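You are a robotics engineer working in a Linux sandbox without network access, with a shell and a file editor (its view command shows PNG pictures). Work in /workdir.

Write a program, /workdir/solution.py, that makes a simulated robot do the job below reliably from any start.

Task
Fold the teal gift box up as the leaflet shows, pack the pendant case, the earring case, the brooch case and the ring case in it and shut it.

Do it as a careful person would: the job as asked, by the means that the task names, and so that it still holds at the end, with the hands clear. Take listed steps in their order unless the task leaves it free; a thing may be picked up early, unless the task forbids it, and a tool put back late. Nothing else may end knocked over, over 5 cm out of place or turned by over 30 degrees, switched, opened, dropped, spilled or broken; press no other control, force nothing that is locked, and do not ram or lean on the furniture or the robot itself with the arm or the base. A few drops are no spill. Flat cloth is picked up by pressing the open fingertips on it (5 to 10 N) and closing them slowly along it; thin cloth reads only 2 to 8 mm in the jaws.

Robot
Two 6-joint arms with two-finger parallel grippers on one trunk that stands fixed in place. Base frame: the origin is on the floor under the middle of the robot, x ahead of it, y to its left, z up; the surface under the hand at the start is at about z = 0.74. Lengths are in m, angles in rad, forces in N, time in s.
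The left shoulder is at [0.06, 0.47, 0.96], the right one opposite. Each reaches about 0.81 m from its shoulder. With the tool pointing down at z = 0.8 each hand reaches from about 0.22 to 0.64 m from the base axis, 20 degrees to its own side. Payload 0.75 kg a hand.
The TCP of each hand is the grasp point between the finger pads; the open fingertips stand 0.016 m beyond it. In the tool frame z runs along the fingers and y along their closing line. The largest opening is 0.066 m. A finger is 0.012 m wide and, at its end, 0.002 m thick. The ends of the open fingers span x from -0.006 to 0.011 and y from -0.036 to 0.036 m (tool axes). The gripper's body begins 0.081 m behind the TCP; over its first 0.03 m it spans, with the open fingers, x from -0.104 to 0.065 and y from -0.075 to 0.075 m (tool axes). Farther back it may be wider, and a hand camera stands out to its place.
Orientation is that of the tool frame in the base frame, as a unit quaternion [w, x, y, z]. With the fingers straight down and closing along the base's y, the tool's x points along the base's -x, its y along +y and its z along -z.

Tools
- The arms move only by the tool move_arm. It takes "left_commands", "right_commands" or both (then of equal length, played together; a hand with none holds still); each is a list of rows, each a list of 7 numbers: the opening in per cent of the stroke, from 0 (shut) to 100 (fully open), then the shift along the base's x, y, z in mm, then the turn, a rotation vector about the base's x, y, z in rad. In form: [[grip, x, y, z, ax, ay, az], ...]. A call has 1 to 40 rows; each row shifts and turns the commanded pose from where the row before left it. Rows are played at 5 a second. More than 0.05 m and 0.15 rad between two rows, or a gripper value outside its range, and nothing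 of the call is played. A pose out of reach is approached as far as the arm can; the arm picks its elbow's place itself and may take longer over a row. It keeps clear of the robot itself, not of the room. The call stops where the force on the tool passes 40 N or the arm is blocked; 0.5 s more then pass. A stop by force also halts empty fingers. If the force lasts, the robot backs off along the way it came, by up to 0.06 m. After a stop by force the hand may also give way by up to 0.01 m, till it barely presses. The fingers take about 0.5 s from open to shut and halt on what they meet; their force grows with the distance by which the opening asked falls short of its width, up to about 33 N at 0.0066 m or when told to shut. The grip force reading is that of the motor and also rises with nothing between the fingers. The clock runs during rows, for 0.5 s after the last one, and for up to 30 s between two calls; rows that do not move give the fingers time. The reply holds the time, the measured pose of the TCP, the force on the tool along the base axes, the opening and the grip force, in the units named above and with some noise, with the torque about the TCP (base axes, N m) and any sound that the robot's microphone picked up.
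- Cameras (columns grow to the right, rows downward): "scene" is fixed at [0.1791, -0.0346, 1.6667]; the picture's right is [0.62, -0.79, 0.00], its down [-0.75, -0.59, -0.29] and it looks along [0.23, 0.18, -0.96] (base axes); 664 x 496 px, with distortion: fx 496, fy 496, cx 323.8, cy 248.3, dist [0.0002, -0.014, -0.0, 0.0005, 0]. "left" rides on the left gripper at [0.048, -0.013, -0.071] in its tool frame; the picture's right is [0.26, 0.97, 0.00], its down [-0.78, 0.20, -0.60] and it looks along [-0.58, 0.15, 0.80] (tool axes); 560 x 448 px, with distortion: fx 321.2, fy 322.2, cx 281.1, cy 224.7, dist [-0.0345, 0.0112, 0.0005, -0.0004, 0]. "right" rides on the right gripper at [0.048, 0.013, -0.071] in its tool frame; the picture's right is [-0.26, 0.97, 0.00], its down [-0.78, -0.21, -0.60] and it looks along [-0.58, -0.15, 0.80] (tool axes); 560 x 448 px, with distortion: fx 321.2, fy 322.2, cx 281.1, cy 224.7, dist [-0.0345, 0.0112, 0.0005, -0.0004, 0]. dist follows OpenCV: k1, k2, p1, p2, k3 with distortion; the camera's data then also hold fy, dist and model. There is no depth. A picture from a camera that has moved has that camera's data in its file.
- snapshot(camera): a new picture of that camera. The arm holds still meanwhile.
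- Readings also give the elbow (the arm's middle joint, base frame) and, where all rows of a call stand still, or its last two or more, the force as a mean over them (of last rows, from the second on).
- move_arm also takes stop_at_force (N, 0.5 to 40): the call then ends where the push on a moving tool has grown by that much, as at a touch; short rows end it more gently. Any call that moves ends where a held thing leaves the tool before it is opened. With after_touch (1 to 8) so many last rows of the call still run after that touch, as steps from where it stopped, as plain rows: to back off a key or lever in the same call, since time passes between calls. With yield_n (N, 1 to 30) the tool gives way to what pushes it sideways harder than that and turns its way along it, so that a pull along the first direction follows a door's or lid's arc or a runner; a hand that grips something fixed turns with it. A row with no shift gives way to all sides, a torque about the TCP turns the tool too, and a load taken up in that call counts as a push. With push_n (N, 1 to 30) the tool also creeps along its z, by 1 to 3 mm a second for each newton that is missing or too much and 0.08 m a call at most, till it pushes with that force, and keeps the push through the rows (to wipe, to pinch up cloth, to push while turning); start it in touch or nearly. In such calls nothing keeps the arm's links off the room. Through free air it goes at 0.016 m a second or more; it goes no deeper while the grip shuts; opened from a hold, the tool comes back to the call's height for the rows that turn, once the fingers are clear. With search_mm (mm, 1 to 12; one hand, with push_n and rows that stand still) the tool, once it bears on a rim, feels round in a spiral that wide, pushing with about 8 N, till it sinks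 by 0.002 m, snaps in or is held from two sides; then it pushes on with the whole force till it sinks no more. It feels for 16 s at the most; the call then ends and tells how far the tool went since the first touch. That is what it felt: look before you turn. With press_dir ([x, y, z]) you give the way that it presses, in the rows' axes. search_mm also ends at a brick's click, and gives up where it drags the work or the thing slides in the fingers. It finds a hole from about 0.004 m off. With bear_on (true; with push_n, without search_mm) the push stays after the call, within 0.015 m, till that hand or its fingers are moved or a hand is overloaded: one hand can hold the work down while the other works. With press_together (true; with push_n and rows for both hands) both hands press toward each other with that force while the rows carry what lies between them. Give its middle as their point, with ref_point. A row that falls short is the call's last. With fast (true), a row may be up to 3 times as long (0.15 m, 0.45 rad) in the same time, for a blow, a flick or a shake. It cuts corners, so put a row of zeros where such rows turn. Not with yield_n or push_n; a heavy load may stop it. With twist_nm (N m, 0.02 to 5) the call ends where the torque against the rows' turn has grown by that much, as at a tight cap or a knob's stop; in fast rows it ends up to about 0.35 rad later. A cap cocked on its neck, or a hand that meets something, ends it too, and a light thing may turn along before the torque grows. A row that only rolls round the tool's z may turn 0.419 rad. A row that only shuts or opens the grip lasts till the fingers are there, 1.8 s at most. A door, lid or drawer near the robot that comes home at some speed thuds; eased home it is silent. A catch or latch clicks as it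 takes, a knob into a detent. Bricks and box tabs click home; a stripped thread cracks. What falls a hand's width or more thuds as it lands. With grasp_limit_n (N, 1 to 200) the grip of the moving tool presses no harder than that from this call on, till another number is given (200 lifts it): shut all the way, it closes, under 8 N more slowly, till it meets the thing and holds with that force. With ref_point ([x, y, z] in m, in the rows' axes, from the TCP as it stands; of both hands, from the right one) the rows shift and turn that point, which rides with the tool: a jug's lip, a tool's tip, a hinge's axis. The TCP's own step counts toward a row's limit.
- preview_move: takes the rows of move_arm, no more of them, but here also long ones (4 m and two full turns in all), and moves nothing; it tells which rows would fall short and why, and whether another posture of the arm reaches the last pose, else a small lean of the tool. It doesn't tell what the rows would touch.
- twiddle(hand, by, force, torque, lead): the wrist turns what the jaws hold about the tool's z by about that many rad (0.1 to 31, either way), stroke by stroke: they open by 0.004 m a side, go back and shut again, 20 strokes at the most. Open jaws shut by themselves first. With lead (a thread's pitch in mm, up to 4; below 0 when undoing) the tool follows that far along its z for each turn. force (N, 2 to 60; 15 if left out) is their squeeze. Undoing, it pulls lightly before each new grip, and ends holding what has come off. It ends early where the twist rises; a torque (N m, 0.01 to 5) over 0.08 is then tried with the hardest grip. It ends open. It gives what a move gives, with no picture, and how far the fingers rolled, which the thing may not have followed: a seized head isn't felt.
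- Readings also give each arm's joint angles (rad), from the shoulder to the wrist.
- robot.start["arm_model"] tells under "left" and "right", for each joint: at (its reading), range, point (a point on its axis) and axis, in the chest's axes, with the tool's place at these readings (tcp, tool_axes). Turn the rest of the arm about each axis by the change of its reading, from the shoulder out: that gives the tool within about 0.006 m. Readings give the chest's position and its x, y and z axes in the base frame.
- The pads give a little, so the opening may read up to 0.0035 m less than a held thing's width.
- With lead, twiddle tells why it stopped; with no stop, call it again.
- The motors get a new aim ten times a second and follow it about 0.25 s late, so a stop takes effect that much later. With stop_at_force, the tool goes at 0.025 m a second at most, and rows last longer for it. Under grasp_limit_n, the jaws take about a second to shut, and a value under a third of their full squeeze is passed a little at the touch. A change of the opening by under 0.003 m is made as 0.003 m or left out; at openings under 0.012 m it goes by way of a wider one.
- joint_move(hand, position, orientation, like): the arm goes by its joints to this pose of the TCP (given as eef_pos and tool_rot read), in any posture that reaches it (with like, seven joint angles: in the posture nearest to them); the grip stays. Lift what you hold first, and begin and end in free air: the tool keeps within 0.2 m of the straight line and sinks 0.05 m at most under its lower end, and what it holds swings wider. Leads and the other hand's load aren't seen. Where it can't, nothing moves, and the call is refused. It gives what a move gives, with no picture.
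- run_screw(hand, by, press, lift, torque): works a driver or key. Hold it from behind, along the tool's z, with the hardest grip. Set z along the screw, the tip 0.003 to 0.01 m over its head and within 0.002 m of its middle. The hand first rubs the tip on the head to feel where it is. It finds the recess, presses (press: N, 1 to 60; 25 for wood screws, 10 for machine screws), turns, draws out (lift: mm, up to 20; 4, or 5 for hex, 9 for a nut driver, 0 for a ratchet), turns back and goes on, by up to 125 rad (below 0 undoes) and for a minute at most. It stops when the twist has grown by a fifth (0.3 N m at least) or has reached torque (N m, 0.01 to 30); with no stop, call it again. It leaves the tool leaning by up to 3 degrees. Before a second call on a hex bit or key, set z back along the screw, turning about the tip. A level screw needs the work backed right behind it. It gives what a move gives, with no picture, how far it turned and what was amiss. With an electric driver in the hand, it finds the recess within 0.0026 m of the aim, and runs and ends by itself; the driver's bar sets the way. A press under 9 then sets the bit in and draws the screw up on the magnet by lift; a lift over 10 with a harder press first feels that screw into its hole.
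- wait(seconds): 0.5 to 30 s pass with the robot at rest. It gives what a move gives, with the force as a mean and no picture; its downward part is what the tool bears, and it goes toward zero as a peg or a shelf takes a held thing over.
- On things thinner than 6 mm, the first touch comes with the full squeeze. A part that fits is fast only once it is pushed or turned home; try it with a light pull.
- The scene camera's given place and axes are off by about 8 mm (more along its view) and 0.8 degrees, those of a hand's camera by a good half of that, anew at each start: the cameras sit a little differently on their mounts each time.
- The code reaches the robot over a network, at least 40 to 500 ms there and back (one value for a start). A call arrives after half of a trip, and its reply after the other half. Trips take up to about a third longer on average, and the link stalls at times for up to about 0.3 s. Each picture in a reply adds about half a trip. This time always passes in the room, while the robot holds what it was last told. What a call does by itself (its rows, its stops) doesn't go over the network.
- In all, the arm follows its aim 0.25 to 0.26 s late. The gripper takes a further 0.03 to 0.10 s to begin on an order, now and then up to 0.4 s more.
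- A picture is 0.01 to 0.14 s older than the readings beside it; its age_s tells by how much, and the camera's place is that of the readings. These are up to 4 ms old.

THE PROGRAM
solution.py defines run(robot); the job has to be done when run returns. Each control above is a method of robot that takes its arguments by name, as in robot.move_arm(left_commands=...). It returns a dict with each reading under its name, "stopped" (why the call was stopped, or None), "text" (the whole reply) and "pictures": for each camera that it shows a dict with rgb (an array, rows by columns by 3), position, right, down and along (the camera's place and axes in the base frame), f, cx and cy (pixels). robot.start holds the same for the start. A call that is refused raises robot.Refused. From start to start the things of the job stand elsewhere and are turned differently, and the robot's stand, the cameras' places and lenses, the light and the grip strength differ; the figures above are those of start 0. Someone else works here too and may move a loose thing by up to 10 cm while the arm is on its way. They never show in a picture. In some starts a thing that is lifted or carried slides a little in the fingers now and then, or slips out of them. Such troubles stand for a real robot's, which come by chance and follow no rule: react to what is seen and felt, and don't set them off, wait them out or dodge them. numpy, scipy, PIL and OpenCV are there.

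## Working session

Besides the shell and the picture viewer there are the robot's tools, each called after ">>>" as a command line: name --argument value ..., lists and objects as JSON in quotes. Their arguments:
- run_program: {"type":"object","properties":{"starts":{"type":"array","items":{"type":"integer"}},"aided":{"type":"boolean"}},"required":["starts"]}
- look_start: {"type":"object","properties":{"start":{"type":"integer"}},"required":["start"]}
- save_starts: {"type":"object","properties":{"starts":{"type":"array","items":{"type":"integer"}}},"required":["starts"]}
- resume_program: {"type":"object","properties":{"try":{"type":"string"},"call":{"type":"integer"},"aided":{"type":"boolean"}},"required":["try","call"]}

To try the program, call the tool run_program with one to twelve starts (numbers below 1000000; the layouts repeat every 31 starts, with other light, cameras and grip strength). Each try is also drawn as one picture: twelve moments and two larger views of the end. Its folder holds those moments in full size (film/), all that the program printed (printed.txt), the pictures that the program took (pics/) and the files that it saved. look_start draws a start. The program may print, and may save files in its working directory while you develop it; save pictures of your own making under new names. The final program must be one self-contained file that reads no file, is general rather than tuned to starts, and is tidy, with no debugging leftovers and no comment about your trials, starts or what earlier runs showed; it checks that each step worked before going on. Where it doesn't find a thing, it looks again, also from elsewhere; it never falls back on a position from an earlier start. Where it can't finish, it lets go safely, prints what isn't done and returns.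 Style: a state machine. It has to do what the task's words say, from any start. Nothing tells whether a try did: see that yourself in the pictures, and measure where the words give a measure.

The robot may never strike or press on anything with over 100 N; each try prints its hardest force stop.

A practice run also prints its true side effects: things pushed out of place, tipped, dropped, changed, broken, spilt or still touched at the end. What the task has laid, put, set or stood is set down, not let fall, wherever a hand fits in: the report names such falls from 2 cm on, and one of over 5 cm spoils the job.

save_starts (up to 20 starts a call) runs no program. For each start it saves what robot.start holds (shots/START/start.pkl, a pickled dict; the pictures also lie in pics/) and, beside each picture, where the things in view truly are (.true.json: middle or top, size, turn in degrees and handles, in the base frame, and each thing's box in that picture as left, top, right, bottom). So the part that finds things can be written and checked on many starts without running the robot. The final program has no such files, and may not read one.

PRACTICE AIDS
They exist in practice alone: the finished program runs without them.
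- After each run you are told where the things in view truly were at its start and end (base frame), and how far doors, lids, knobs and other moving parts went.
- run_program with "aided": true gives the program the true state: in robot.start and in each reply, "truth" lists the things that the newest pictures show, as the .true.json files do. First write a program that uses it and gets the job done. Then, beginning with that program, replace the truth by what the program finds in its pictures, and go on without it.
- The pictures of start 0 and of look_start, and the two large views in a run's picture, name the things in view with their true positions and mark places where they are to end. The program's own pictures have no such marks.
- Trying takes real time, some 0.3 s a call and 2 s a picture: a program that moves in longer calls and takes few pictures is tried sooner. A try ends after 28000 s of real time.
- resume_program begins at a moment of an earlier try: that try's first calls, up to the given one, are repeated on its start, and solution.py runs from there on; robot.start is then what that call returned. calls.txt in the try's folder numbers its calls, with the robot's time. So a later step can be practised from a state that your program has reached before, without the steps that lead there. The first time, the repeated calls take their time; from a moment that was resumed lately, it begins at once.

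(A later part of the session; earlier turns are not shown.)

```bash
cd /workdir && cat src/d_plan.py src/e_strokes.py
```

```text
# ---------------------------------------------------------------- room for the hands and the box

class Hull:
    """A convex piece of the hand as half-spaces, with points along its edges."""

    def __init__(self, corners):
        hull = ConvexHull(corners)
        planes = np.unique(hull.equations.round(6), axis=0)
        self.normals, self.offsets = planes[:, :3], -planes[:, 3]
        on = abs(corners @ self.normals.T - self.offsets) < 1e-5
        self.points = np.concatenate([
            np.linspace(corners[i], corners[j], int(np.linalg.norm(corners[i] - corners[j]) / (2 * MM)) + 2)
            for i, j in combinations(hull.vertices, 2) if (on[i] & on[j]).sum() >= 2])

    def distance(self, points):
        return (points @ self.normals.T - self.offsets).max(axis=-1)


FINGERS = {s: Hull(finger_hull(s, 0.0)) for s in (1, -1)}
PALM_HULLS = [Hull(part) for part in PALM]
# The hand as balls (x, y, z, radius); those of the fingers move apart with them.
PALM_BALLS = np.array([(0, y, -92, 40) for y in (-50, 0, 50)] + [(0, 0, z, 42) for z in (-140, -190)]
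                      + [(-78, 0, -107, 40), (46, 0, -82, 32)]) * MM
FINGER_BALLS = np.array([(4, 2, 6, 11), (2, 7, -14, 18), (0, 14, -45, 27)]) * MM
BODY_X, BODY_Z = 0.188, 0.855              # the robot's own platform reaches this far and this high
SIDES = ("left", "right")
OTHER = {"left": "right", "right": "left"}


def finger_points(finger, opening):
    return FINGERS[finger].points + finger * opening / 2 * EY


def hand_balls(pose, opening):
    balls = np.concatenate([PALM_BALLS] + [(FINGER_BALLS + (0, opening / 2, 0, 0)) * (1, s, 1, 1) for s in (1, -1)])
    return np.c_[carry(pose, balls[:, :3]), balls[:, 3]]


def balls_apart(a, b):
    """The least gap between two sets of balls; b may be a stack of such sets."""
    gaps = cdist(a[:, :3], b.reshape(-1, 4)[:, :3]) - a[:, 3:] - b.reshape(-1, 4)[:, 3]
    return gaps.min(axis=0).reshape(b.shape[:-1]).min(axis=-1)


def hand_corners(pose, opening):
    return carry(pose, np.concatenate(PALM + [finger_hull(s, opening)[:8] for s in (1, -1)]))


def card_points(angles, panels=PANELS):
    """Points all over these panels, in the box frame."""
    frames = panel_frames(np.eye(4), angles)
    return np.concatenate([np.empty((0, 3))] + [carry(frames[s.panel], s.cloud) for s in SOLIDS if s.panel in panels])


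def clearance(pose, opening, for_palm, for_fingers):
    """The least gap from a hand's palm to one set of points on the card and from its fingers to another."""
    palm, fingers = (carry(inverse(pose), points) for points in (for_palm, for_fingers))
    palm, fingers = palm[palm[:, 2] < -0.05], fingers[(abs(fingers) < 0.08).all(axis=1)]
    gaps = [hull.distance(palm) for hull in PALM_HULLS]
    gaps += [hull.distance(fingers - s * opening / 2 * EY) for s, hull in FINGERS.items()]
    return np.concatenate(gaps).min(initial=0.02) - CARD / 2


class Room:
    """Which of the table is bare, and how high the things on the rest of it may be."""

    CELL, CORNER, SHAPE = 5 * MM, np.array([0.0, -0.7]), (190, 300)
    TALL, BESIDE, LOW = 0.13, 0.05, 0.022
    NEAR_EDGE, FAR = 0.27, 0.6

    def __init__(self):
        self.cells = np.c_[np.indices(self.SHAPE).reshape(2, -1).T * self.CELL + self.CORNER,
                           np.full(np.prod(self.SHAPE), TABLE_Z)]
        self.bare = np.zeros(len(self.cells), bool)
        self.cases = {}                        # where each case was last seen outside the box
        self.measure()

    def see(self, belief, picture):
        """Any picture can show that the table is bare; only the one from above, that something stands on it."""
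        pose = belief.camera(picture)
        pixels, depth = picture.pixels(pose, self.cells)
        seen = (depth > 0.05) & picture.inside(pixels) & ~picture.at(belief.hidden(picture, pose, 6), pixels)
        seen &= ~picture.at(picture.is_teal, pixels)
        colour = np.log(picture.at(picture.rgb, pixels) + 4)
        tint = colour[:, ::2] - colour[:, 1:2]
        card = carry(belief.box(), card_points(belief.angles()))
        near_card = cKDTree(card).query(self.cells, distance_upper_bound=0.05)[0]
        wood = seen & (near_card > 0.015) & (near_card < 0.05) & (tint[:, 0] - tint[:, 1] > 0.3)
        if wood.sum() > 50:
            table = np.linalg.norm(tint - np.median(tint[wood], axis=0), axis=1) < 0.2
            self.bare |= seen & table
            if picture.camera == "scene":
                self.bare &= ~seen | table | (colour.max(axis=1) < np.median(colour[wood, 0]) - 0.6)
        self.bare |= near_card < 9 * MM
        self.measure()

    def measure(self):
        taken = ~self.bare & (self.cells[:, 0] > self.NEAR_EDGE)
        taken = cv2.morphologyEx(taken.reshape(self.SHAPE).astype(np.uint8), cv2.MORPH_OPEN, np.ones((4, 4), np.uint8))
        heights = np.where(self.cells[:, 0] > self.FAR, self.TALL, self.BESIDE)
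        for place in self.cases.values():
            heights[np.linalg.norm(self.cells[:, :2] - place[:2], axis=1) < 0.11] = self.LOW
        self.heights = cv2.dilate(taken * heights.reshape(self.SHAPE), np.ones((5, 5), np.uint8))
        outside, inside = (cv2.distanceTransform(mask, cv2.DIST_L2, 5) for mask in (1 - taken, taken))
        self.distances = (outside - inside) * self.CELL

    def at(self, grid, points):
        index = np.round((points[..., :2] - self.CORNER) / self.CELL).astype(int)
        return grid[np.clip(index[..., 0], 0, self.SHAPE[0] - 1), np.clip(index[..., 1], 0, self.SHAPE[1] - 1)]

    def hand_fits(self, corners):
        """Whether a hand with these corners (or each of many) is clear of the things around and of the robot."""
        height = self.at(self.heights, corners)
        return (((corners[..., 2] > TABLE_Z + height + 0.01) | (height == 0))
                & ((corners[..., 0] > BODY_X) | (corners[..., 2] > BODY_Z))).all(axis=-1)


# ---------------------------------------------------------------- choosing a stroke, an arm and a place
# Strokes are given in the box frame, so that they follow the box when it is seen to have moved.

class Stroke:
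    """One way to do a step: make(angles) gives its keys for the creases as they are."""

    def __init__(self, make, angles, cost=0.0, sides=SIDES):
        self.make, self.cost, self.sides = make, cost, sides
        keys = make(angles)
        self.keys = [keys[i] for i in np.unique(np.linspace(0, len(keys) - 1, 7).round().astype(int))]
        self.poses = np.array([key.pose for key in self.keys])
        self.wrists = self.poses[:, :3, 3] - Chain.HAND * self.poses[:, :3, 2]
        self.corners = np.concatenate([hand_corners(key.pose, key.opening) for key in self.keys])
        self.balls = np.concatenate([hand_balls(key.pose, key.opening) for key in self.keys])

    def is_clear(self, touched):
        """Whether the hand keeps off the table and the card; the fingers may touch the named panels."""
        rest = [name for name in PANELS if name not in touched]
        return all(hand_corners(key.pose, 0.0)[:8 * len(PALM), 2].min() > 0.015
                   and clearance(key.pose, key.opening, card_points(key.angles), card_points(key.angles, rest)) > 2 * MM
                   for key in self.keys)

    def ease(self, rig, side, boxes):
        """How well an arm can play the stroke with the box in each of these frames; -inf where it cannot."""
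        chain = rig.hands[side].chain
        q = chain.joints(boxes[:, None] @ self.poses) - rig.belief[side][:6]
        room = chain.room(q).min(axis=1)
        able = (side in self.sides) & (room > 0.08) & (abs(np.diff(q, axis=1)).max(axis=(1, 2), initial=0) < 1.5)
        able[able] = rig.room.hand_fits(spread_over(boxes[able], self.corners))
        return np.where(able, np.minimum(room, 0.4) - self.cost, -np.inf)


def pressing(spot, lean, heading, spin, angles):
    """The key at which the shut fingers stand on a spot of the box frame."""
    rot = turn(heading * EZ) @ turn(lean * EY) @ turn(spin * EZ) @ DOWN
    low = min(np.r_[finger_hull(1, 0)[:4], finger_hull(-1, 0)[:4]], key=lambda point: rot[2] @ point) if lean else TIP
    return [Key(frame(rot, spot - rot @ low), 0.0, angles=angles)]


def holds_on(spots, stages):
    """Ways to press on one of these spots (in mm) that keep clear of the card in all these stages of folding."""
    spots = np.array(list(spots)) * MM
    points = np.concatenate([card_points(angles) for angles in stages])
    points = points[points[:, 2] > spots[0, 2] + 3 * MM]
    tilts = [(0, 0)] + list(product((20, 40), range(0, 360, 30)))
    holds = [Stroke(partial(pressing, spot, lean * DEG, heading * DEG, spin * DEG), stages[0], lean / 300)
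             for spot, (lean, heading), spin in product(spots, tilts, (0, 90, 180, 270))]
    return [hold for hold in holds if hold.corners[:8 * len(PALM), 2].min() > 0.015
            and clearance(hold.poses[0], 0.0, points, points) > 4 * MM]


# A task is one step of the job: the strokes that could do it, lists of holds of which the other hand needs one each,
# and the procedure that plays them.
Task = namedtuple("Task", "name creases strokes holds perform")
Plan = namedtuple("Plan", "score task side stroke holds index", defaults=(None,) * 5)


def standing_walls(angles):
    walls = [name for name in ("left side", "right side") if 60 * DEG < angles[name] < 110 * DEG]
    return walls + ["front"] if is_latched(angles) else walls


def is_latched(angles):
    return angles["front"] > 78 * DEG and angles["top"] + angles["inner"] > 140 * DEG


class Places:
    """The places to which the box can be slid without touching anything, and the way to each."""

    STEP = np.array([0.015, 0.015, 10 * DEG])

    def __init__(self, rig):
        now, may_turn = rig.belief["place"], standing_walls(rig.belief.angles())
        counts = [np.arange(np.ceil((low - at) / step), (high - at) / step)
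                  for low, high, at, step in zip((0.27, -0.05), (0.56, 0.42), now, self.STEP)]
        counts = [np.union1d(steps, [0]) for steps in counts] + [np.arange(-19, 20) if may_turn else [0]]
        cells = np.stack(np.meshgrid(*counts, indexing="ij"), axis=-1)
        self.places, here = now + cells * self.STEP, (cells == 0).all(axis=-1)
        points = card_points(rig.belief.angles())
        rim = np.concatenate([np.linspace(a, b, int(np.linalg.norm(b - a) / 0.015) + 1, endpoint=False)
                              for hull in [points[ConvexHull(points[:, :2]).vertices]]
                              for a, b in zip(hull, np.roll(hull, -1, axis=0))])
        rim = spread_over(placed(self.places.reshape(-1, 3)), rim)
        space = np.minimum(rig.room.at(rig.room.distances, rim), rim[..., 0] - BODY_X).min(axis=1).reshape(here.shape)
        self.steps = np.where(here, 0.0, np.inf)
        for step in range(1, here.size):
            free = space >= min(0.012, space[here][0] + 3 * MM * (step - 2))
            reached = binary_dilation(np.isfinite(self.steps), np.ones((3, 3, 3))) & free & np.isinf(self.steps)
            if not reached.any():
                break
            self.steps[reached] = step
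        self.cells = np.argwhere(np.isfinite(self.steps))
        self.boxes = placed(self.places[tuple(self.cells.T)])
        self.costs = 0.03 * self.steps[tuple(self.cells.T)]

    def way(self, index):
        cell, home, way = self.cells[index], np.argwhere(self.steps == 0)[0], []
        while self.steps[tuple(cell)] > 0:
            way.insert(0, self.places[tuple(cell)])
            nearer = self.cells[(abs(self.cells - cell).max(axis=1) == 1)
                                & (self.steps[tuple(self.cells.T)] < self.steps[tuple(cell)])]
            aim = cell + (home - cell) / self.steps[tuple(cell)]
            cell = min(nearer, key=lambda near: np.linalg.norm(near - aim))
        return way


def arms_cross(left, right):
    """Whether with the wrists at these points one hand would stand in the way of the other's forearm."""
    crossed = left[..., 1] < right[..., 1] - 0.06
    for side, own, other in (("left", left, right), ("right", right, left)):
        way, apart = unit((Chain(side).shoulder - own)[..., :2]), (other - own)[..., :2]
        along = (apart * way).sum(axis=-1)
        crossed |= (along > 0) & ((apart ** 2).sum(axis=-1) - along ** 2 < 0.085 ** 2)
    return crossed


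def best_plan(rig, task, boxes, costs=0.0):
    """The best arm, stroke and holds for a task, with the box in one of these frames."""
    best = Plan(-np.inf)
    if not (task.strokes and all(task.holds)):
        return best
    balls, wrists = ([np.array([getattr(hold, part) for hold in holds]) for holds in task.holds]
                     for part in ("balls", "wrists"))
    fits = [[balls_apart(stroke.balls, group) > 0.012 for group in balls] for stroke in task.strokes]
    for side in SIDES:
        ease = np.array([stroke.ease(rig, side, boxes) for stroke in task.strokes]) - costs
        places = np.argsort(-ease.max(axis=0))[:1500]
        places = places[np.isfinite(ease.max(axis=0)[places])]
        holding = [np.array([hold.ease(rig, OTHER[side], boxes[places]) for hold in holds]) for holds in task.holds]
        for stroke, own, fit in zip(task.strokes, ease[:, places], fits):
            tables = [np.where(row[:, None], table, -np.inf) for row, table in zip(fit, holding)]
            hope = 0.6 * own + 0.4 * np.min([table.max(axis=0) for table in tables] or [own], axis=0)
            for j in np.argsort(-hope)[:200]:
                if hope[j] <= best.score:
                    break
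                box, columns = boxes[places[j]], []
                for table, theirs in zip(tables, wrists):
                    pair = {side: carry(box, stroke.wrists), OTHER[side]: carry(box, theirs[:, -1:])}
                    columns.append(np.where(arms_cross(**pair).any(axis=1), -np.inf, table[:, j]))
                score = 0.6 * own[j] + 0.4 * min([column.max() for column in columns] or [own[j]])
                if score > best.score:
                    best = Plan(score, task, side, stroke,
                                [holds[column.argmax()] for holds, column in zip(task.holds, columns)], places[j])
    return best


def plan_any(rig, makers, content):
    """A plan for one of some tasks, and the way along which to slide the box first if no plan reaches this score."""
    tasks, best = [], Plan(-np.inf)
    for make in makers:
        tasks.append(make())
        best = max(best, best_plan(rig, tasks[-1], rig.belief.box()[None]), key=lambda plan: plan.score)
        if best.score > content:
            return best, []
    places = Places(rig)
    moved = max((best_plan(rig, task, places.boxes, places.costs) for task in tasks), key=lambda plan: plan.score)
    if moved.score > best.score + 0.06:
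        return moved, places.way(moved.index)
    if best.task is None:
        raise Trouble(f"no hand finds a way to {tasks[0].name}")
    return best, []


# ---------------------------------------------------------------- strokes
# A fold frame is a crease's own: x out along the unfolded panel, y toward its inner face, z along the hinge.
# A hand in it leans outward by `lean` and along the hinge by `pitch`; `flip` turns it half round.

LENGTH = {"side": 40.1 * MM, "wing": 32.2 * MM, "flap": 31.5 * MM, "inner": 39.4 * MM, "front": 41.6 * MM,
          "lid": 124.8 * MM}
ROLL = ("front", "top", "inner")
COVER = ("back", "lid", "flap")
SQUARE = np.pi / 2
FORK = 0.03                                # the opening at which one finger works alone
OUTER, INNER = 1, -1


def length_of(crease):
    return LENGTH[crease.split()[-1]]


def fold_frame(crease, angles):
    panel = PANELS[crease]
    own = frame(np.c_[np.cross(EZ, panel.axis), EZ, panel.axis], panel.pivot)
    return panel_frames(np.eye(4), angles)[panel.parent] @ own


def edge_at(length, angle, u):
    """Where the back of a panel ends, in its fold frame."""
    return length * radial(angle) + CARD / 2 * radial(angle - SQUARE) + u * EZ


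def fork(point, opening, finger, lean, pitch, flip):
    """A pose that closes across the hinge, with the outer or the inner fingertip at a point."""
    across = np.array([np.cos(lean), -np.sin(lean), 0])
    along = -np.cos(pitch) * np.array([np.sin(lean), np.cos(lean), 0]) - np.sin(pitch) * EZ
    pose = tool_pose(point, along, flip * across, TIP + flip * finger * opening / 2 * EY)
    return shifted(pose, 5 * MM * abs(pose[1, 0]) * EY)


def behind(hinge, angle, length, overlap, u, opening, finger, lean, pitch, flip):
    """A pose in which one finger touches the back of a panel, reaching this far over its edge."""
    way = max(angle, SQUARE)
    point = hinge + edge_at(length, angle, u) - overlap * radial(way)
    pose = fork((point[0], max(point[1], 3 * MM), point[2]), opening, finger, lean, pitch, flip)
    spots, out = carry(pose, finger_points(flip * finger, opening)) - hinge, radial(way - SQUARE)
    past_edge = (length - spots @ radial(angle)) / max(out @ radial(angle), 1e-6)
    past_back = (spots @ radial(angle + SQUARE) + CARD / 2) / max(-out @ radial(angle + SQUARE), 1e-6)
    return shifted(pose, np.minimum(past_edge, past_back).max() * out)


def coming_to(keys, aside, height=0.025):
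    """The keys, after two more that come down beside the first and then close in on it."""
    first = keys[0]._replace(pose=shifted(keys[0].pose, aside), push=NO_PUSH)
    return [first._replace(pose=shifted(first.pose, -height * first.pose[:3, 2])), first] + keys


def lift_keys(crease, u, pitch, flip, angles, end=50 * DEG):
    """One finger stands on the blank, the other takes a flat panel by its edge; tilting the hand raises the edge."""
    length, base = length_of(crease), fold_frame(crease, angles)
    stand = np.array([-min(0.02, STROKE - length - 5 * MM), CARD / 2, u])

    def key(angle, spare=0.0, height=0.0):
        reach = edge_at(length, angle, u) + 0.5 * MM * radial(angle + SQUARE) - stand
        width = min(np.linalg.norm(reach) + spare, STROKE)
        pose = fork(stand + height * EY, width, INNER, -np.arctan2(reach[1], reach[0]), pitch, flip)
        return Key(base @ pose, width, angles={**angles, crease: angle})

    return ([key(0, 4.5 * MM, height * MM) for height in (30, 6, 0)] + [key(angle) for angle in np.linspace(0, end, 7)]
            + [key(end, STROKE, height * MM) for height in (4, 30)])


def last_hinge(creases, angles):
    """The hinge of the last of some panels in a row and its angle, in the fold frame of the first."""
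    hinge = (inverse(fold_frame(creases[0], angles)) @ fold_frame(creases[-1], angles))[:3, 3] * (1, 1, 0)
    return hinge, sum(angles[name] for name in creases)


def sweep_keys(creases, end, u, lean, pitch, flip, angles):
    """The outer finger gets behind the raised edge of a row of panels and carries the first round to the end angle."""
    length, start, base, keys = length_of(creases[-1]), angles[creases[0]], fold_frame(creases[0], angles), []
    for turned in np.linspace(0, end - start, int((end - start) / (11 * DEG)) + 2):
        load = min(1, turned / (15 * DEG))
        state = {**angles, creases[0]: start + turned, **{name: angles[name] + 7 * DEG * load for name in creases[1:]}}
        hinge, angle = last_hinge(creases, state)
        overlap = length * np.interp(angle, (35 * DEG, 60 * DEG), (0.5, 0.27))
        pose = behind(hinge, angle, length, overlap, u, FORK, OUTER, lean, pitch, flip)
        keys.append(Key(base @ pose, FORK, base[:3, :3] @ radial(max(angle, 50 * DEG) + SQUARE) * 5 * load, state))
    return coming_to(keys, 8 * MM * base[:3, 0])


def ear_keys(ear, end, pitch, flip, angles):
    """The fingers take an ear by its faces from above, turn it about its hinge and draw its side upright by it."""
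    side = PANELS[ear].parent

    def key(angle, over=0.0):
        lean = np.interp(angle, (angles[ear], angles[ear] + 50 * DEG), (angles[side], 91 * DEG))
        state = {**angles, ear: angle, side: lean}
        base = fold_frame(ear, state)
        up = np.sign(base[2, 2]) * EZ
        height = carry(inverse(base), PANELS[side].pivot) * EZ + (23 * MM + over) * up
        along = -np.cos(pitch) * up - np.sin(pitch) * radial(angle)
        return Key(base @ tool_pose(0.032 * radial(angle) + height, along, flip * radial(angle + SQUARE)), 0.026,
                   angles=state)

    return [key(angles[ear], 0.035)] + [key(angle) for angle in np.linspace(angles[ear], end, 13)]


def crimp_keys(u, pitch, flip, angles):
    """The fingers take the inner wall by its faces and bend it on its own crease, sparing that of the wall top."""
    base = fold_frame("front", angles)

    def key(stage, over=0.0):
        state = {**angles, **dict(zip(ROLL, stage))}
        hinge, angle = last_hinge(ROLL, state)
        point = hinge + (0.011 + over) * radial(angle) + u * EZ
        return Key(base @ fork(point, 0.0, OUTER, SQUARE - angle, pitch, flip), 0.026, angles=state)

    start = [angles[name] for name in ROLL]
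    return [key(start, 0.045)] + [key(stage) for stage in np.linspace(start, np.array([30, 8, 88]) * DEG, 9)]


def roll_keys(u, lean, pitch, flip, angles):
    """The inner finger stands the front up, carries its top over and folds the inner wall down to the outer finger."""
    base, keys = fold_frame("front", angles), []
    start, end = np.array([angles[name] for name in ROLL]), np.array([87, 55, 122]) * DEG
    for share in np.r_[np.linspace(0, 0.15, 4), np.linspace(0.2, 1, 13)]:
        stage = start + np.array([min(1, share / 0.2), share, share]) * (end - start)
        state = {**angles, **dict(zip(ROLL, stage))}
        hinge, angle = last_hinge(ROLL, state)
        reach, force, tilt, spare = (np.interp(share, (0, 0.2, 0.35, 1), values) for values in (
            np.array([27, 32, 32, 26]) * MM, (1, 6, 8, 8), (lean, lean, lean, 0), np.array([8, 8, 0, 0]) * MM))
        wall = edge_at(0.025, end[0], 0)[0]
        width = (wall - (hinge + edge_at(reach, angle, 0))[0]) / np.cos(tilt) + spare if share >= 0.2 else 0.048
        push = force * radial(angle + SQUARE) * (angle < np.pi, 1, 1)
        pose = behind(hinge, angle, LENGTH["inner"], LENGTH["inner"] - reach, u, width, INNER, tilt, pitch, flip)
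        keys.append(Key(base @ pose, width, base[:3, :3] @ push, state))
    return coming_to(keys, 12 * MM * base[:3, 0])


def wall_keys(wall, u, pitch, flip, angles):
    """The fingers come down over a standing wall, to take it by its faces and hold it upright."""
    base, middle = fold_frame(wall, angles), np.array([-3.4 * MM * (wall == "front"), length_of(wall), u])
    return [Key(base @ fork(middle + over * EY, 0.0, OUTER, 0.0, pitch, flip), FORK, angles=angles)
            for over in (0.02, -0.02)]


def choices(make, angles, touched, **options):
    """Of the strokes for all combinations of these options, each given as {value: cost}, those that have room."""
    strokes = (Stroke(partial(make, *(value for value, _ in combination)), angles, sum(cost for _, cost in combination))
               for combination in product(*(option.items() for option in options.values())))
    return [stroke for stroke in strokes if stroke.is_clear(touched)]


def degrees(*values, best=0, cost=0.003):
    return {value * DEG: abs(value - best) * cost for value in values}


def millimetres(*values, best=0, cost=0.001):
    return {value * MM: abs(value - best) * cost for value in values}


FLIPS = {1: 0.0, -1: 0.0}


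def back_keys(wing, along, lean, share, flip, angles, end=91 * DEG):
    """The fingers take a standing wing by its faces, and raise the lid and the back wall by it."""
    spot = PANELS[wing].pivot * (1, 0, 1) + along * EY + 14 * MM * np.cross(EZ, PANELS[wing].axis)

    def key(angle, over=0.0):
        state = {**angles, "back": angle}
        face = panel_frames(np.eye(4), state)[wing]
        rot = turn((lean + share * (angle - angles["back"])) * EX) @ turn(8 * DEG * PANELS[wing].axis)
        return Key(tool_pose(carry(face, spot) + over * rot @ EZ, rot @ -EZ, flip * rot @ EX), 0.026, angles=state)

    return [key(angles["back"], 0.04)] + [key(angle) for angle in np.linspace(angles["back"], end, 10)]


def lid_keys(u, lean, pitch, flip, angles, end=66 * DEG):
    """The inner finger gets behind the lid and carries it over, till the outer one stands behind the back wall."""
    base, keys = fold_frame("back", angles), []
    width = (60 * MM * np.sin(end) + 0.5 * MM) / np.cos(lean)
    stages = np.r_[np.linspace((angles["back"], angles["lid"], 0.035), (SQUARE, 5 * DEG, 0.04), 6),
                   np.linspace((SQUARE, 15 * DEG, 0.052), (SQUARE, 35 * DEG, 0.065), 3),
                   np.linspace((SQUARE, 50 * DEG, 0.065), (SQUARE, end, 0.065), 3)]
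    for back, lid, overlap in stages:
        lid = max(lid, min(angles["lid"], 50 * DEG))
        state = {**angles, "back": back, "lid": lid}
        pose = behind(*last_hinge(COVER[:2], state), LENGTH["lid"], overlap, u, width, INNER, lean, pitch, flip)
        push = radial(back + lid + SQUARE) * 0.25 / (LENGTH["lid"] - overlap)
        keys.append(Key(base @ pose, width, base[:3, :3] @ push, state))
    return coming_to(keys, 0.022 * EY)


def lowered(key, lid, force):
    """The last of the lid's keys, tipped about its outer fingertip till the lid is at this angle."""
    tips = carry(key.pose, [TIP + s * key.opening / 2 * EY for s in (1, -1)])
    pivot = tips[tips[:, 1].argmax()]
    return Key(swing(pivot, (lid - key.angles["lid"]) * EX) @ key.pose, key.opening, force, {**key.angles, "lid": lid})


def tuck_keys(stages, u, lean, pitch, flip, angles):
    """The shut fingers, from the front, carry the flap through these angles of back wall, lid and flap."""
    base, keys = fold_frame("back", angles), []
    for stage in stages:
        state = {**angles, **dict(zip(COVER, stage))}
        hinge, angle = last_hinge(COVER, state)
        pose = behind(hinge, angle, LENGTH["flap"], 0.011, u, 0.0, OUTER, -lean, pitch, flip)
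        force = np.interp(state["flap"], (angles["flap"], 105 * DEG), (1, 7))
        keys.append(Key(base @ pose, 0.0, base[:3, :3] @ radial(angle + SQUARE) * force, state))
    return keys


def rim_key(u, lean, pitch, flip, angles):
    """The shut fingers stand on the top of the front wall, leaning away from the box."""
    base = fold_frame("back", angles)
    spot = carry(inverse(base), (0, -63.5 * MM, 45.5 * MM)) + u * EZ
    return Key(base @ fork(spot, 0.0, OUTER, -lean, pitch, flip), 0.0, angles=angles)


def front_keys(u, lean, pitch, flip, angles):
    """All that the hand at the front does while the lid is shut: it holds the rim, then folds the flap."""
    stages = np.array([(90, 67, 50), (90, 71, 108)]) * DEG
    return [rim_key(u, lean, pitch, flip, angles)] + tuck_keys(stages, u, lean, pitch, flip, angles)


def grasp_key(name, axis, pitch, flip):
    """The open fingers round a case, in its frame, closing along one of its axes."""
    across = flip * np.eye(3)[axis]
    along = turn(pitch * across) @ -EZ
    tip = (CASE_FOOT + 8 * MM) * EZ + along * (3.5 * MM - 5 * MM * abs(np.sin(pitch))) / np.cos(pitch)
    return Key(tool_pose(tip, along, across), 2 * CASES[name][axis] + 6 * MM)


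def setting_keys(slot, grasp, angles):
    """The fingers bring a case down onto its place in the box."""
    return [Key(shifted(slot @ grasp.pose, height * EZ), grasp.opening, angles=angles) for height in (0.05, 0.025, 0.0)]
```

```bash
cd /workdir && cat src/f_acts.py src/h_job.py
```

```text
# ---------------------------------------------------------------- looking

SIGHT = {"left": unit([-0.72, 0.15, 0.68]), "right": unit([-0.72, -0.15, 0.68])}    # clear of the fingers, tool axes
LENS = np.array([0.048, 0.0, -0.071])
SURE = 0.05                                # the lead from which a crease's angle counts as seen


def view_poses(rig, side, target, distances, leans=(0, 25, 45)):
    """(pose, joints) from which this hand's camera sees a point, with room all round the hand."""
    chain, found = rig.hands[side].chain, []
    card = carry(rig.belief.box(), card_points(rig.belief.angles()))
    home = np.arctan2(*(chain.shoulder - target)[1::-1])
    for distance, lean, veer, spin in product(distances, leans, (0, -60, 60), range(0, 360, 60)):
        if lean or not veer:
            rot = (turn((home + veer * DEG) * EZ) @ turn(lean * DEG * EY) @ turn(spin * DEG * EZ) @ turn(40 * DEG * EY)
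                   @ DOWN)
            pose = frame(rot, target - rot @ (LENS + distance * SIGHT[side]))
            q = chain.joints(pose)
            corners = hand_corners(pose, STROKE)
            if (chain.room(q) > 0.15 and corners[:, 2].min() > TABLE_Z + 0.06 and rig.room.hand_fits(corners - 0.02 * EX)
                    and clearance(pose, STROKE, card, card) > 0.015):
                found.append((pose, q))
    return found


def parking(side):
    sign = 1 if side == "left" else -1
    return frame(turn(-sign * 0.3 * EZ) @ DOWN, (0.32, sign * 0.42, TABLE_Z + 0.17))


def park(rig, *sides):
    rig.play({side: rig.route(side, parking(side)) for side in sides if gap(rig.aim(side), parking(side))[0] > 0.01})


def make_way(rig, side, *poses):
    """Park the other hand if it is near any of these poses or the way there."""
    other, path = OTHER[side], [rig.aim(side), *poses]
    spots = [between(a, b, share) for a, b in zip(path, path[1:]) for share in (0.33, 0.67, 1)]
    swept = np.concatenate([hand_balls(shifted(spot, z * EZ), STROKE) for spot in spots for z in (0, 0.08)])
    if balls_apart(swept, hand_balls(rig.aim(other), STROKE)) < 0.08:
        park(rig, other)


def views_of(rig, target, sides=SIDES, leans=(0, 25, 45)):
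    """Pictures of a point, each from another place: by the hands' cameras, and at last from above."""
    lenses = []
    for side in (*sides, *sides):
        views = [(pose, q) for pose, q in view_poses(rig, side, target, (0.2, 0.26), leans)
                 if all(np.linalg.norm(carry(pose, LENS) - lens) > 0.09 for lens in lenses)]
        if views:
            pose, _ = min(views, key=lambda view: np.linalg.norm((view[1] - rig.hands[side].q) * (2, 2, 2, 1, 1, 0.6)))
            lenses.append(carry(pose, LENS))
            make_way(rig, side, pose)
            rig.travel(side, pose, STROKE)
            yield rig.picture(side)
    park(rig, *SIDES)
    yield rig.picture("scene")


def take_in(belief, picture, creases=(), searches=((0.025, 15 * DEG), (0.125, 45 * DEG)), sure=SURE):
    """Bring the box's estimate up to date. Returns which of some creases showed, or None if the box did not."""
    before = belief.mean.copy(), belief.cov.copy()
    for reach in (None, *searches):
        if reach:
            belief.search([picture], reach)
        shown = {}
        if creases:
            unfitted = belief.mean.copy(), belief.cov.copy()
            belief.fit_box(picture, borne_by(creases))
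            shown = {name: angle for name, (angle, lead) in belief.scan(picture, creases).items() if lead > sure}
            belief.mean, belief.cov = unfitted
        for name, angle in with_top(shown).items():
            belief.guess(name, angle, 3 * DEG)
        if belief.fit_box(picture):
            return list(shown)
        belief.mean, belief.cov = before[0].copy(), before[1].copy()
    return None


def examine(rig, creases, side="left"):
    """Look at the box until it is found and the first of these creases shows; each further view settles it more."""
    belief = rig.belief
    panel = creases[0] if creases else "floor"
    target = carry(belief.box(), card_points(belief.angles(), [panel]).mean(axis=0))
    for count, picture in enumerate(views_of(rig, target, (side, OTHER[side]), (25, 45)), 1):
        shown = take_in(belief, picture, creases, sure=SURE / count)
        if shown is not None and set(creases[:1]) <= set(shown):
            return
    raise Trouble(f"the {panel} of the box is not to be seen")


def confirm(rig, side):
    """Before touching the box: see from close by that it lies where it was."""
    belief, before = rig.belief, rig.belief.box()
    belief.loosen("place", [1.5 * MM, 1.5 * MM, 0.005])
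    if take_in(belief, rig.picture(side), searches=()) is None and take_in(belief, rig.picture("scene")) is None:
        raise Trouble("the box is not to be seen")
    distance, angle = gap(before, belief.box())
    if distance > 0.015 or angle > 6 * DEG:
        raise Trouble("the box has moved")


def survey(rig, side, count):
    """Pictures of the blank from postures as unlike as can be, which show the arm's own errors."""
    views = view_poses(rig, side, rig.belief.box()[:3, 3], (0.22, 0.30))
    taken, chosen = [rig.hands[side].q], []
    for _ in range(min(count, len(views))):
        pose, q = max(views, key=lambda view: min(np.linalg.norm((view[1] - q) * (2, 2, 2, 1, 1.5, 0.6)) for q in taken))
        taken.append(q)
        chosen.append((pose, q))
    while chosen:
        pose, _ = chosen.pop(int(np.argmin([abs(q - rig.hands[side].q).max() for _, q in chosen])))
        make_way(rig, side, pose)
        rig.travel(side, pose, STROKE, margin=0.04)
        yield rig.picture(side)


def overlook(rig):
    """With the hands out of the way, see the box and what stands around it from above. Returns the picture."""
    park(rig, *SIDES)
    picture = rig.picture("scene")
    if take_in(rig.belief, picture) is not None:
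        rig.room.see(rig.belief, picture)
    return picture


# ---------------------------------------------------------------- touching the box

def on_box(rig, keys):
    box = rig.belief.box()
    return [Key(box @ key.pose, key.opening, box[:3, :3] @ key.push) for key in keys]


def shut_on(keys):
    return [key._replace(opening=0.0) for key in keys]


def pushing(keys, push):
    return [key._replace(push=push) for key in keys]


def follow(rig, side, keys, speed=0.05, **options):
    """Play keys that are given in the box frame."""
    stopped = rig.move(side, *on_box(rig, keys), speed=speed, **options)
    if stopped:
        raise Trouble(f"the {side} hand was stopped: {stopped}")


def follow_held(rig, side, keys, speed):
    """Play keys while the other hand, which bears on the box, pushes against them."""
    track, holder = rig.track(side, on_box(rig, keys), speed), rig.hands[OTHER[side]]
    stopped = rig.play({side: track,
                        holder.side: [(holder.goal, 0.0, (-0.6, -0.6, 0) * push + holder.push * EZ) for *_, push in track]})
    if stopped:
        raise Trouble(f"the {side} hand was stopped: {stopped}")


def reach_for(rig, side, stroke):
    """Bring a hand to the start of a stroke and look from there. Returns the keys for the box as it is seen."""
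    rig.travel(side, rig.belief.box() @ stroke.keys[0].pose, stroke.keys[0].opening)
    confirm(rig, side)
    return stroke.make(rig.belief.angles())


def press(rig, side, hold, force, look=True):
    """Put the shut fingers on the box and bear down on it."""
    def over(height):
        return rig.within_reach(side, shifted(rig.belief.box() @ hold.poses[0], height * EZ))

    if look:
        make_way(rig, side, over(0))
        rig.travel(side, over(0.04), STROKE)
        confirm(rig, side)
    rig.travel(side, over(0.04), 0.0)
    rig.move(side, over(0.008))
    follow(rig, side, hold.keys[:1] + pushing(hold.keys[:1], -force * EZ), 0.03)
    rig.bear(side, force)
    rig.belief.loosen("place", [2 * MM, 2 * MM, 0.01])


def unpress(rig, side):
    rig.move(side, rig.aim(side), rig.within_reach(side, shifted(rig.aim(side), 0.05 * EZ)))
    rig.belief.loosen("place", [2 * MM, 2 * MM, 0.01])


def haul(rig, way):
    """Slide the box through these places: by a standing wall if it has one, else under the pressing fingers."""
    belief = rig.belief
    while way:
        angles, boxes = belief.angles(), placed([belief["place"], *way])
        walls = standing_walls(angles)
        grips = [grip for wall in walls
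                 for grip in choices(partial(wall_keys, wall), angles, [wall, *ROLL], u=millimetres(0, -30, 30),
                                     pitch=degrees(0, -25, 25, -45, 45), flip=FLIPS)]
        options = []
        for grip, side in product(grips or holds_on(product([0], (0, -45, 45), [3]), [angles]), SIDES):
            ease, chain = grip.ease(rig, side, boxes), rig.hands[side].chain
            steady = np.r_[True, abs(np.diff(chain.joints(boxes @ grip.poses[-1]), axis=0)).max(axis=1) < 1]
            span = np.cumprod(np.isfinite(ease) & steady).sum()
            options.append((span, ease[:span].min(initial=1), side, grip))
        span, _, side, grip = max(options, key=lambda option: option[:2])
        if span < 2:
            raise Trouble("no hand can slide the box")
        make_way(rig, side, *(boxes[:span] @ grip.poses[-1]))
        if grips:
            keys = reach_for(rig, side, grip)
            follow(rig, side, keys)
            if rig.grip(side, 0.0, grasp_limit_n=15) < 0.5 * MM:
                raise Trouble("the fingers missed the wall")
            rig.move(side, *[shifted(box @ keys[-1].pose, MM * EZ) for box in boxes[1:span]], speed=0.06)
            rig.grip(side, FORK, grasp_limit_n=200)
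            rig.back_off(side, 0.04)
        else:
            press(rig, side, grip, 6.0)
            rig.move(side, *[Key(box @ grip.poses[0], 0.0, -6 * EZ) for box in boxes[1:span]], speed=0.05)
            unpress(rig, side)
        belief.guess("place", way[span - 2], [5 * MM, 5 * MM, 0.05])
        examine(rig, [], side)
        distance, angle = gap(belief.box(), boxes[span - 1])
        way = way[span - 1:] if distance < 0.025 and angle < 12 * DEG else []


# ---------------------------------------------------------------- the job

class Job:
    """The state machine. Each state is a method that returns the next one."""

    TRIES, SETBACKS = 5, 14                    # how often one step is tried, and how many troubles are borne in all

    def __init__(self, robot):
        self.rig = Rig(robot)
        self.plan, self.hauls, self.tries, self.troubles = None, 0, Counter(), []
        self.calibrated = False

    def run(self):
        state = self.find
        while state:
            try:
                state = state()
            except (Trouble, self.rig.robot.Refused) as trouble:
                self.troubles.append(str(trouble))
                if state == self.give_up:
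                    break
                state = self.recover if len(self.troubles) < self.SETBACKS else self.give_up
        self.report()

    def find(self):
        """Find the flat blank, and learn from looking at it how the arms and the cameras truly stand."""
        rig, belief = self.rig, self.rig.belief
        pictures = [rig.picture(camera, None if self.troubles else rig.robot.start) for camera in (*SIDES, "scene")]
        for picture in pictures[:2]:
            belief.fit_tips(picture)
            rig.anchor(picture.camera)
        belief.guess("place", find_blank(belief, pictures), [0.02, 0.02, 0.06])
        if not any([belief.fit_box(picture) for picture in pictures]):
            raise Trouble("the blank is not to be seen")
        rig.room.see(belief, pictures[2])
        spot_cases(rig, pictures[2], CASES)
        pictures = [picture for side in SIDES[::-1] for picture in survey(rig, side, 5)
                    if take_in(belief, picture) is not None]
        if len(pictures) < 6:
            raise Trouble("the blank does not show well enough")
        for picture in pictures:
            rig.room.see(belief, picture)
        spot_cases(rig, overlook(rig), CASES)
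        self.calibrated = True
        return self.choose

    def open_steps(self):
        """The makers of the tasks that may come next."""
        rig, angles = self.rig, self.rig.belief.angles()
        steps = folding_steps(angles)
        loose = [name for name in CASES if name not in rig.belief.packed]
        if steps or is_shut(angles):
            return steps
        if loose:
            locate(rig, loose[0])
            return self.open_steps() if loose[0] in rig.belief.packed else [partial(packing, rig, loose[0])]
        return [partial(shutting, angles)]

    def choose(self):
        """Pick the next step and the way to do it; slide the box first if the arms cannot do it where it lies."""
        steps = self.open_steps()
        if not steps:
            return self.finish
        content = 0.05 if self.hauls == 0 else -1.0
        self.plan, way = plan_any(self.rig, steps, content)
        if way:
            overlook(self.rig)
            self.plan, way = plan_any(self.rig, steps, content)
        if not way:
            return self.perform
        self.hauls += 1
        if self.hauls > self.TRIES:
            raise Trouble("the box cannot be brought into reach")
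        haul(self.rig, way)
        return self.choose

    def perform(self):
        task, self.hauls = self.plan.task, 0
        self.tries[task.name] += 1
        if self.tries[task.name] > self.TRIES:
            self.troubles.append(f"it did not work to {task.name}")
            return self.give_up
        task.perform(self.rig, self.plan)
        return self.check

    def check(self):
        """See what the step has done to the creases; the next choice goes by that."""
        if self.plan.task.creases:
            examine(self.rig, self.plan.task.creases, self.plan.side)
        return self.choose

    def let_go(self):
        rig = self.rig
        for side, hand in rig.hands.items():
            rig.anchor(side)
            if gap(rig.aim(side), parking(side))[0] > 0.02:
                holds = hand.opening < hand.width - MM
                rig.grip(side, min(hand.width + 0.012, STROKE) if holds else hand.opening, grasp_limit_n=200)
                rig.back_off(side, 0.04)
        park(rig, *SIDES)

    def recover(self):
        """Get the hands clear and see afresh how things stand."""
        self.let_go()
        if not self.calibrated:
            return self.find
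        self.rig.belief.loosen("place", [8 * MM, 8 * MM, 0.05])
        overlook(self.rig)
        examine(self.rig, self.plan.task.creases if self.plan else [])
        return self.choose

    def finish(self):
        park(self.rig, *SIDES)

    def give_up(self):
        self.let_go()

    def report(self):
        angles = self.rig.belief.angles()
        undone = ["folding the box"] * bool(folding_steps(angles))
        undone += [f"packing the {name}" for name in CASES if name not in self.rig.belief.packed]
        undone += ["shutting the lid"] * (not is_shut(angles))
        print(f"Not done: {', '.join(undone)} ({self.troubles[-1]})." if undone else "The box is folded, packed and shut.")


def run(robot):
    Job(robot).run()
```

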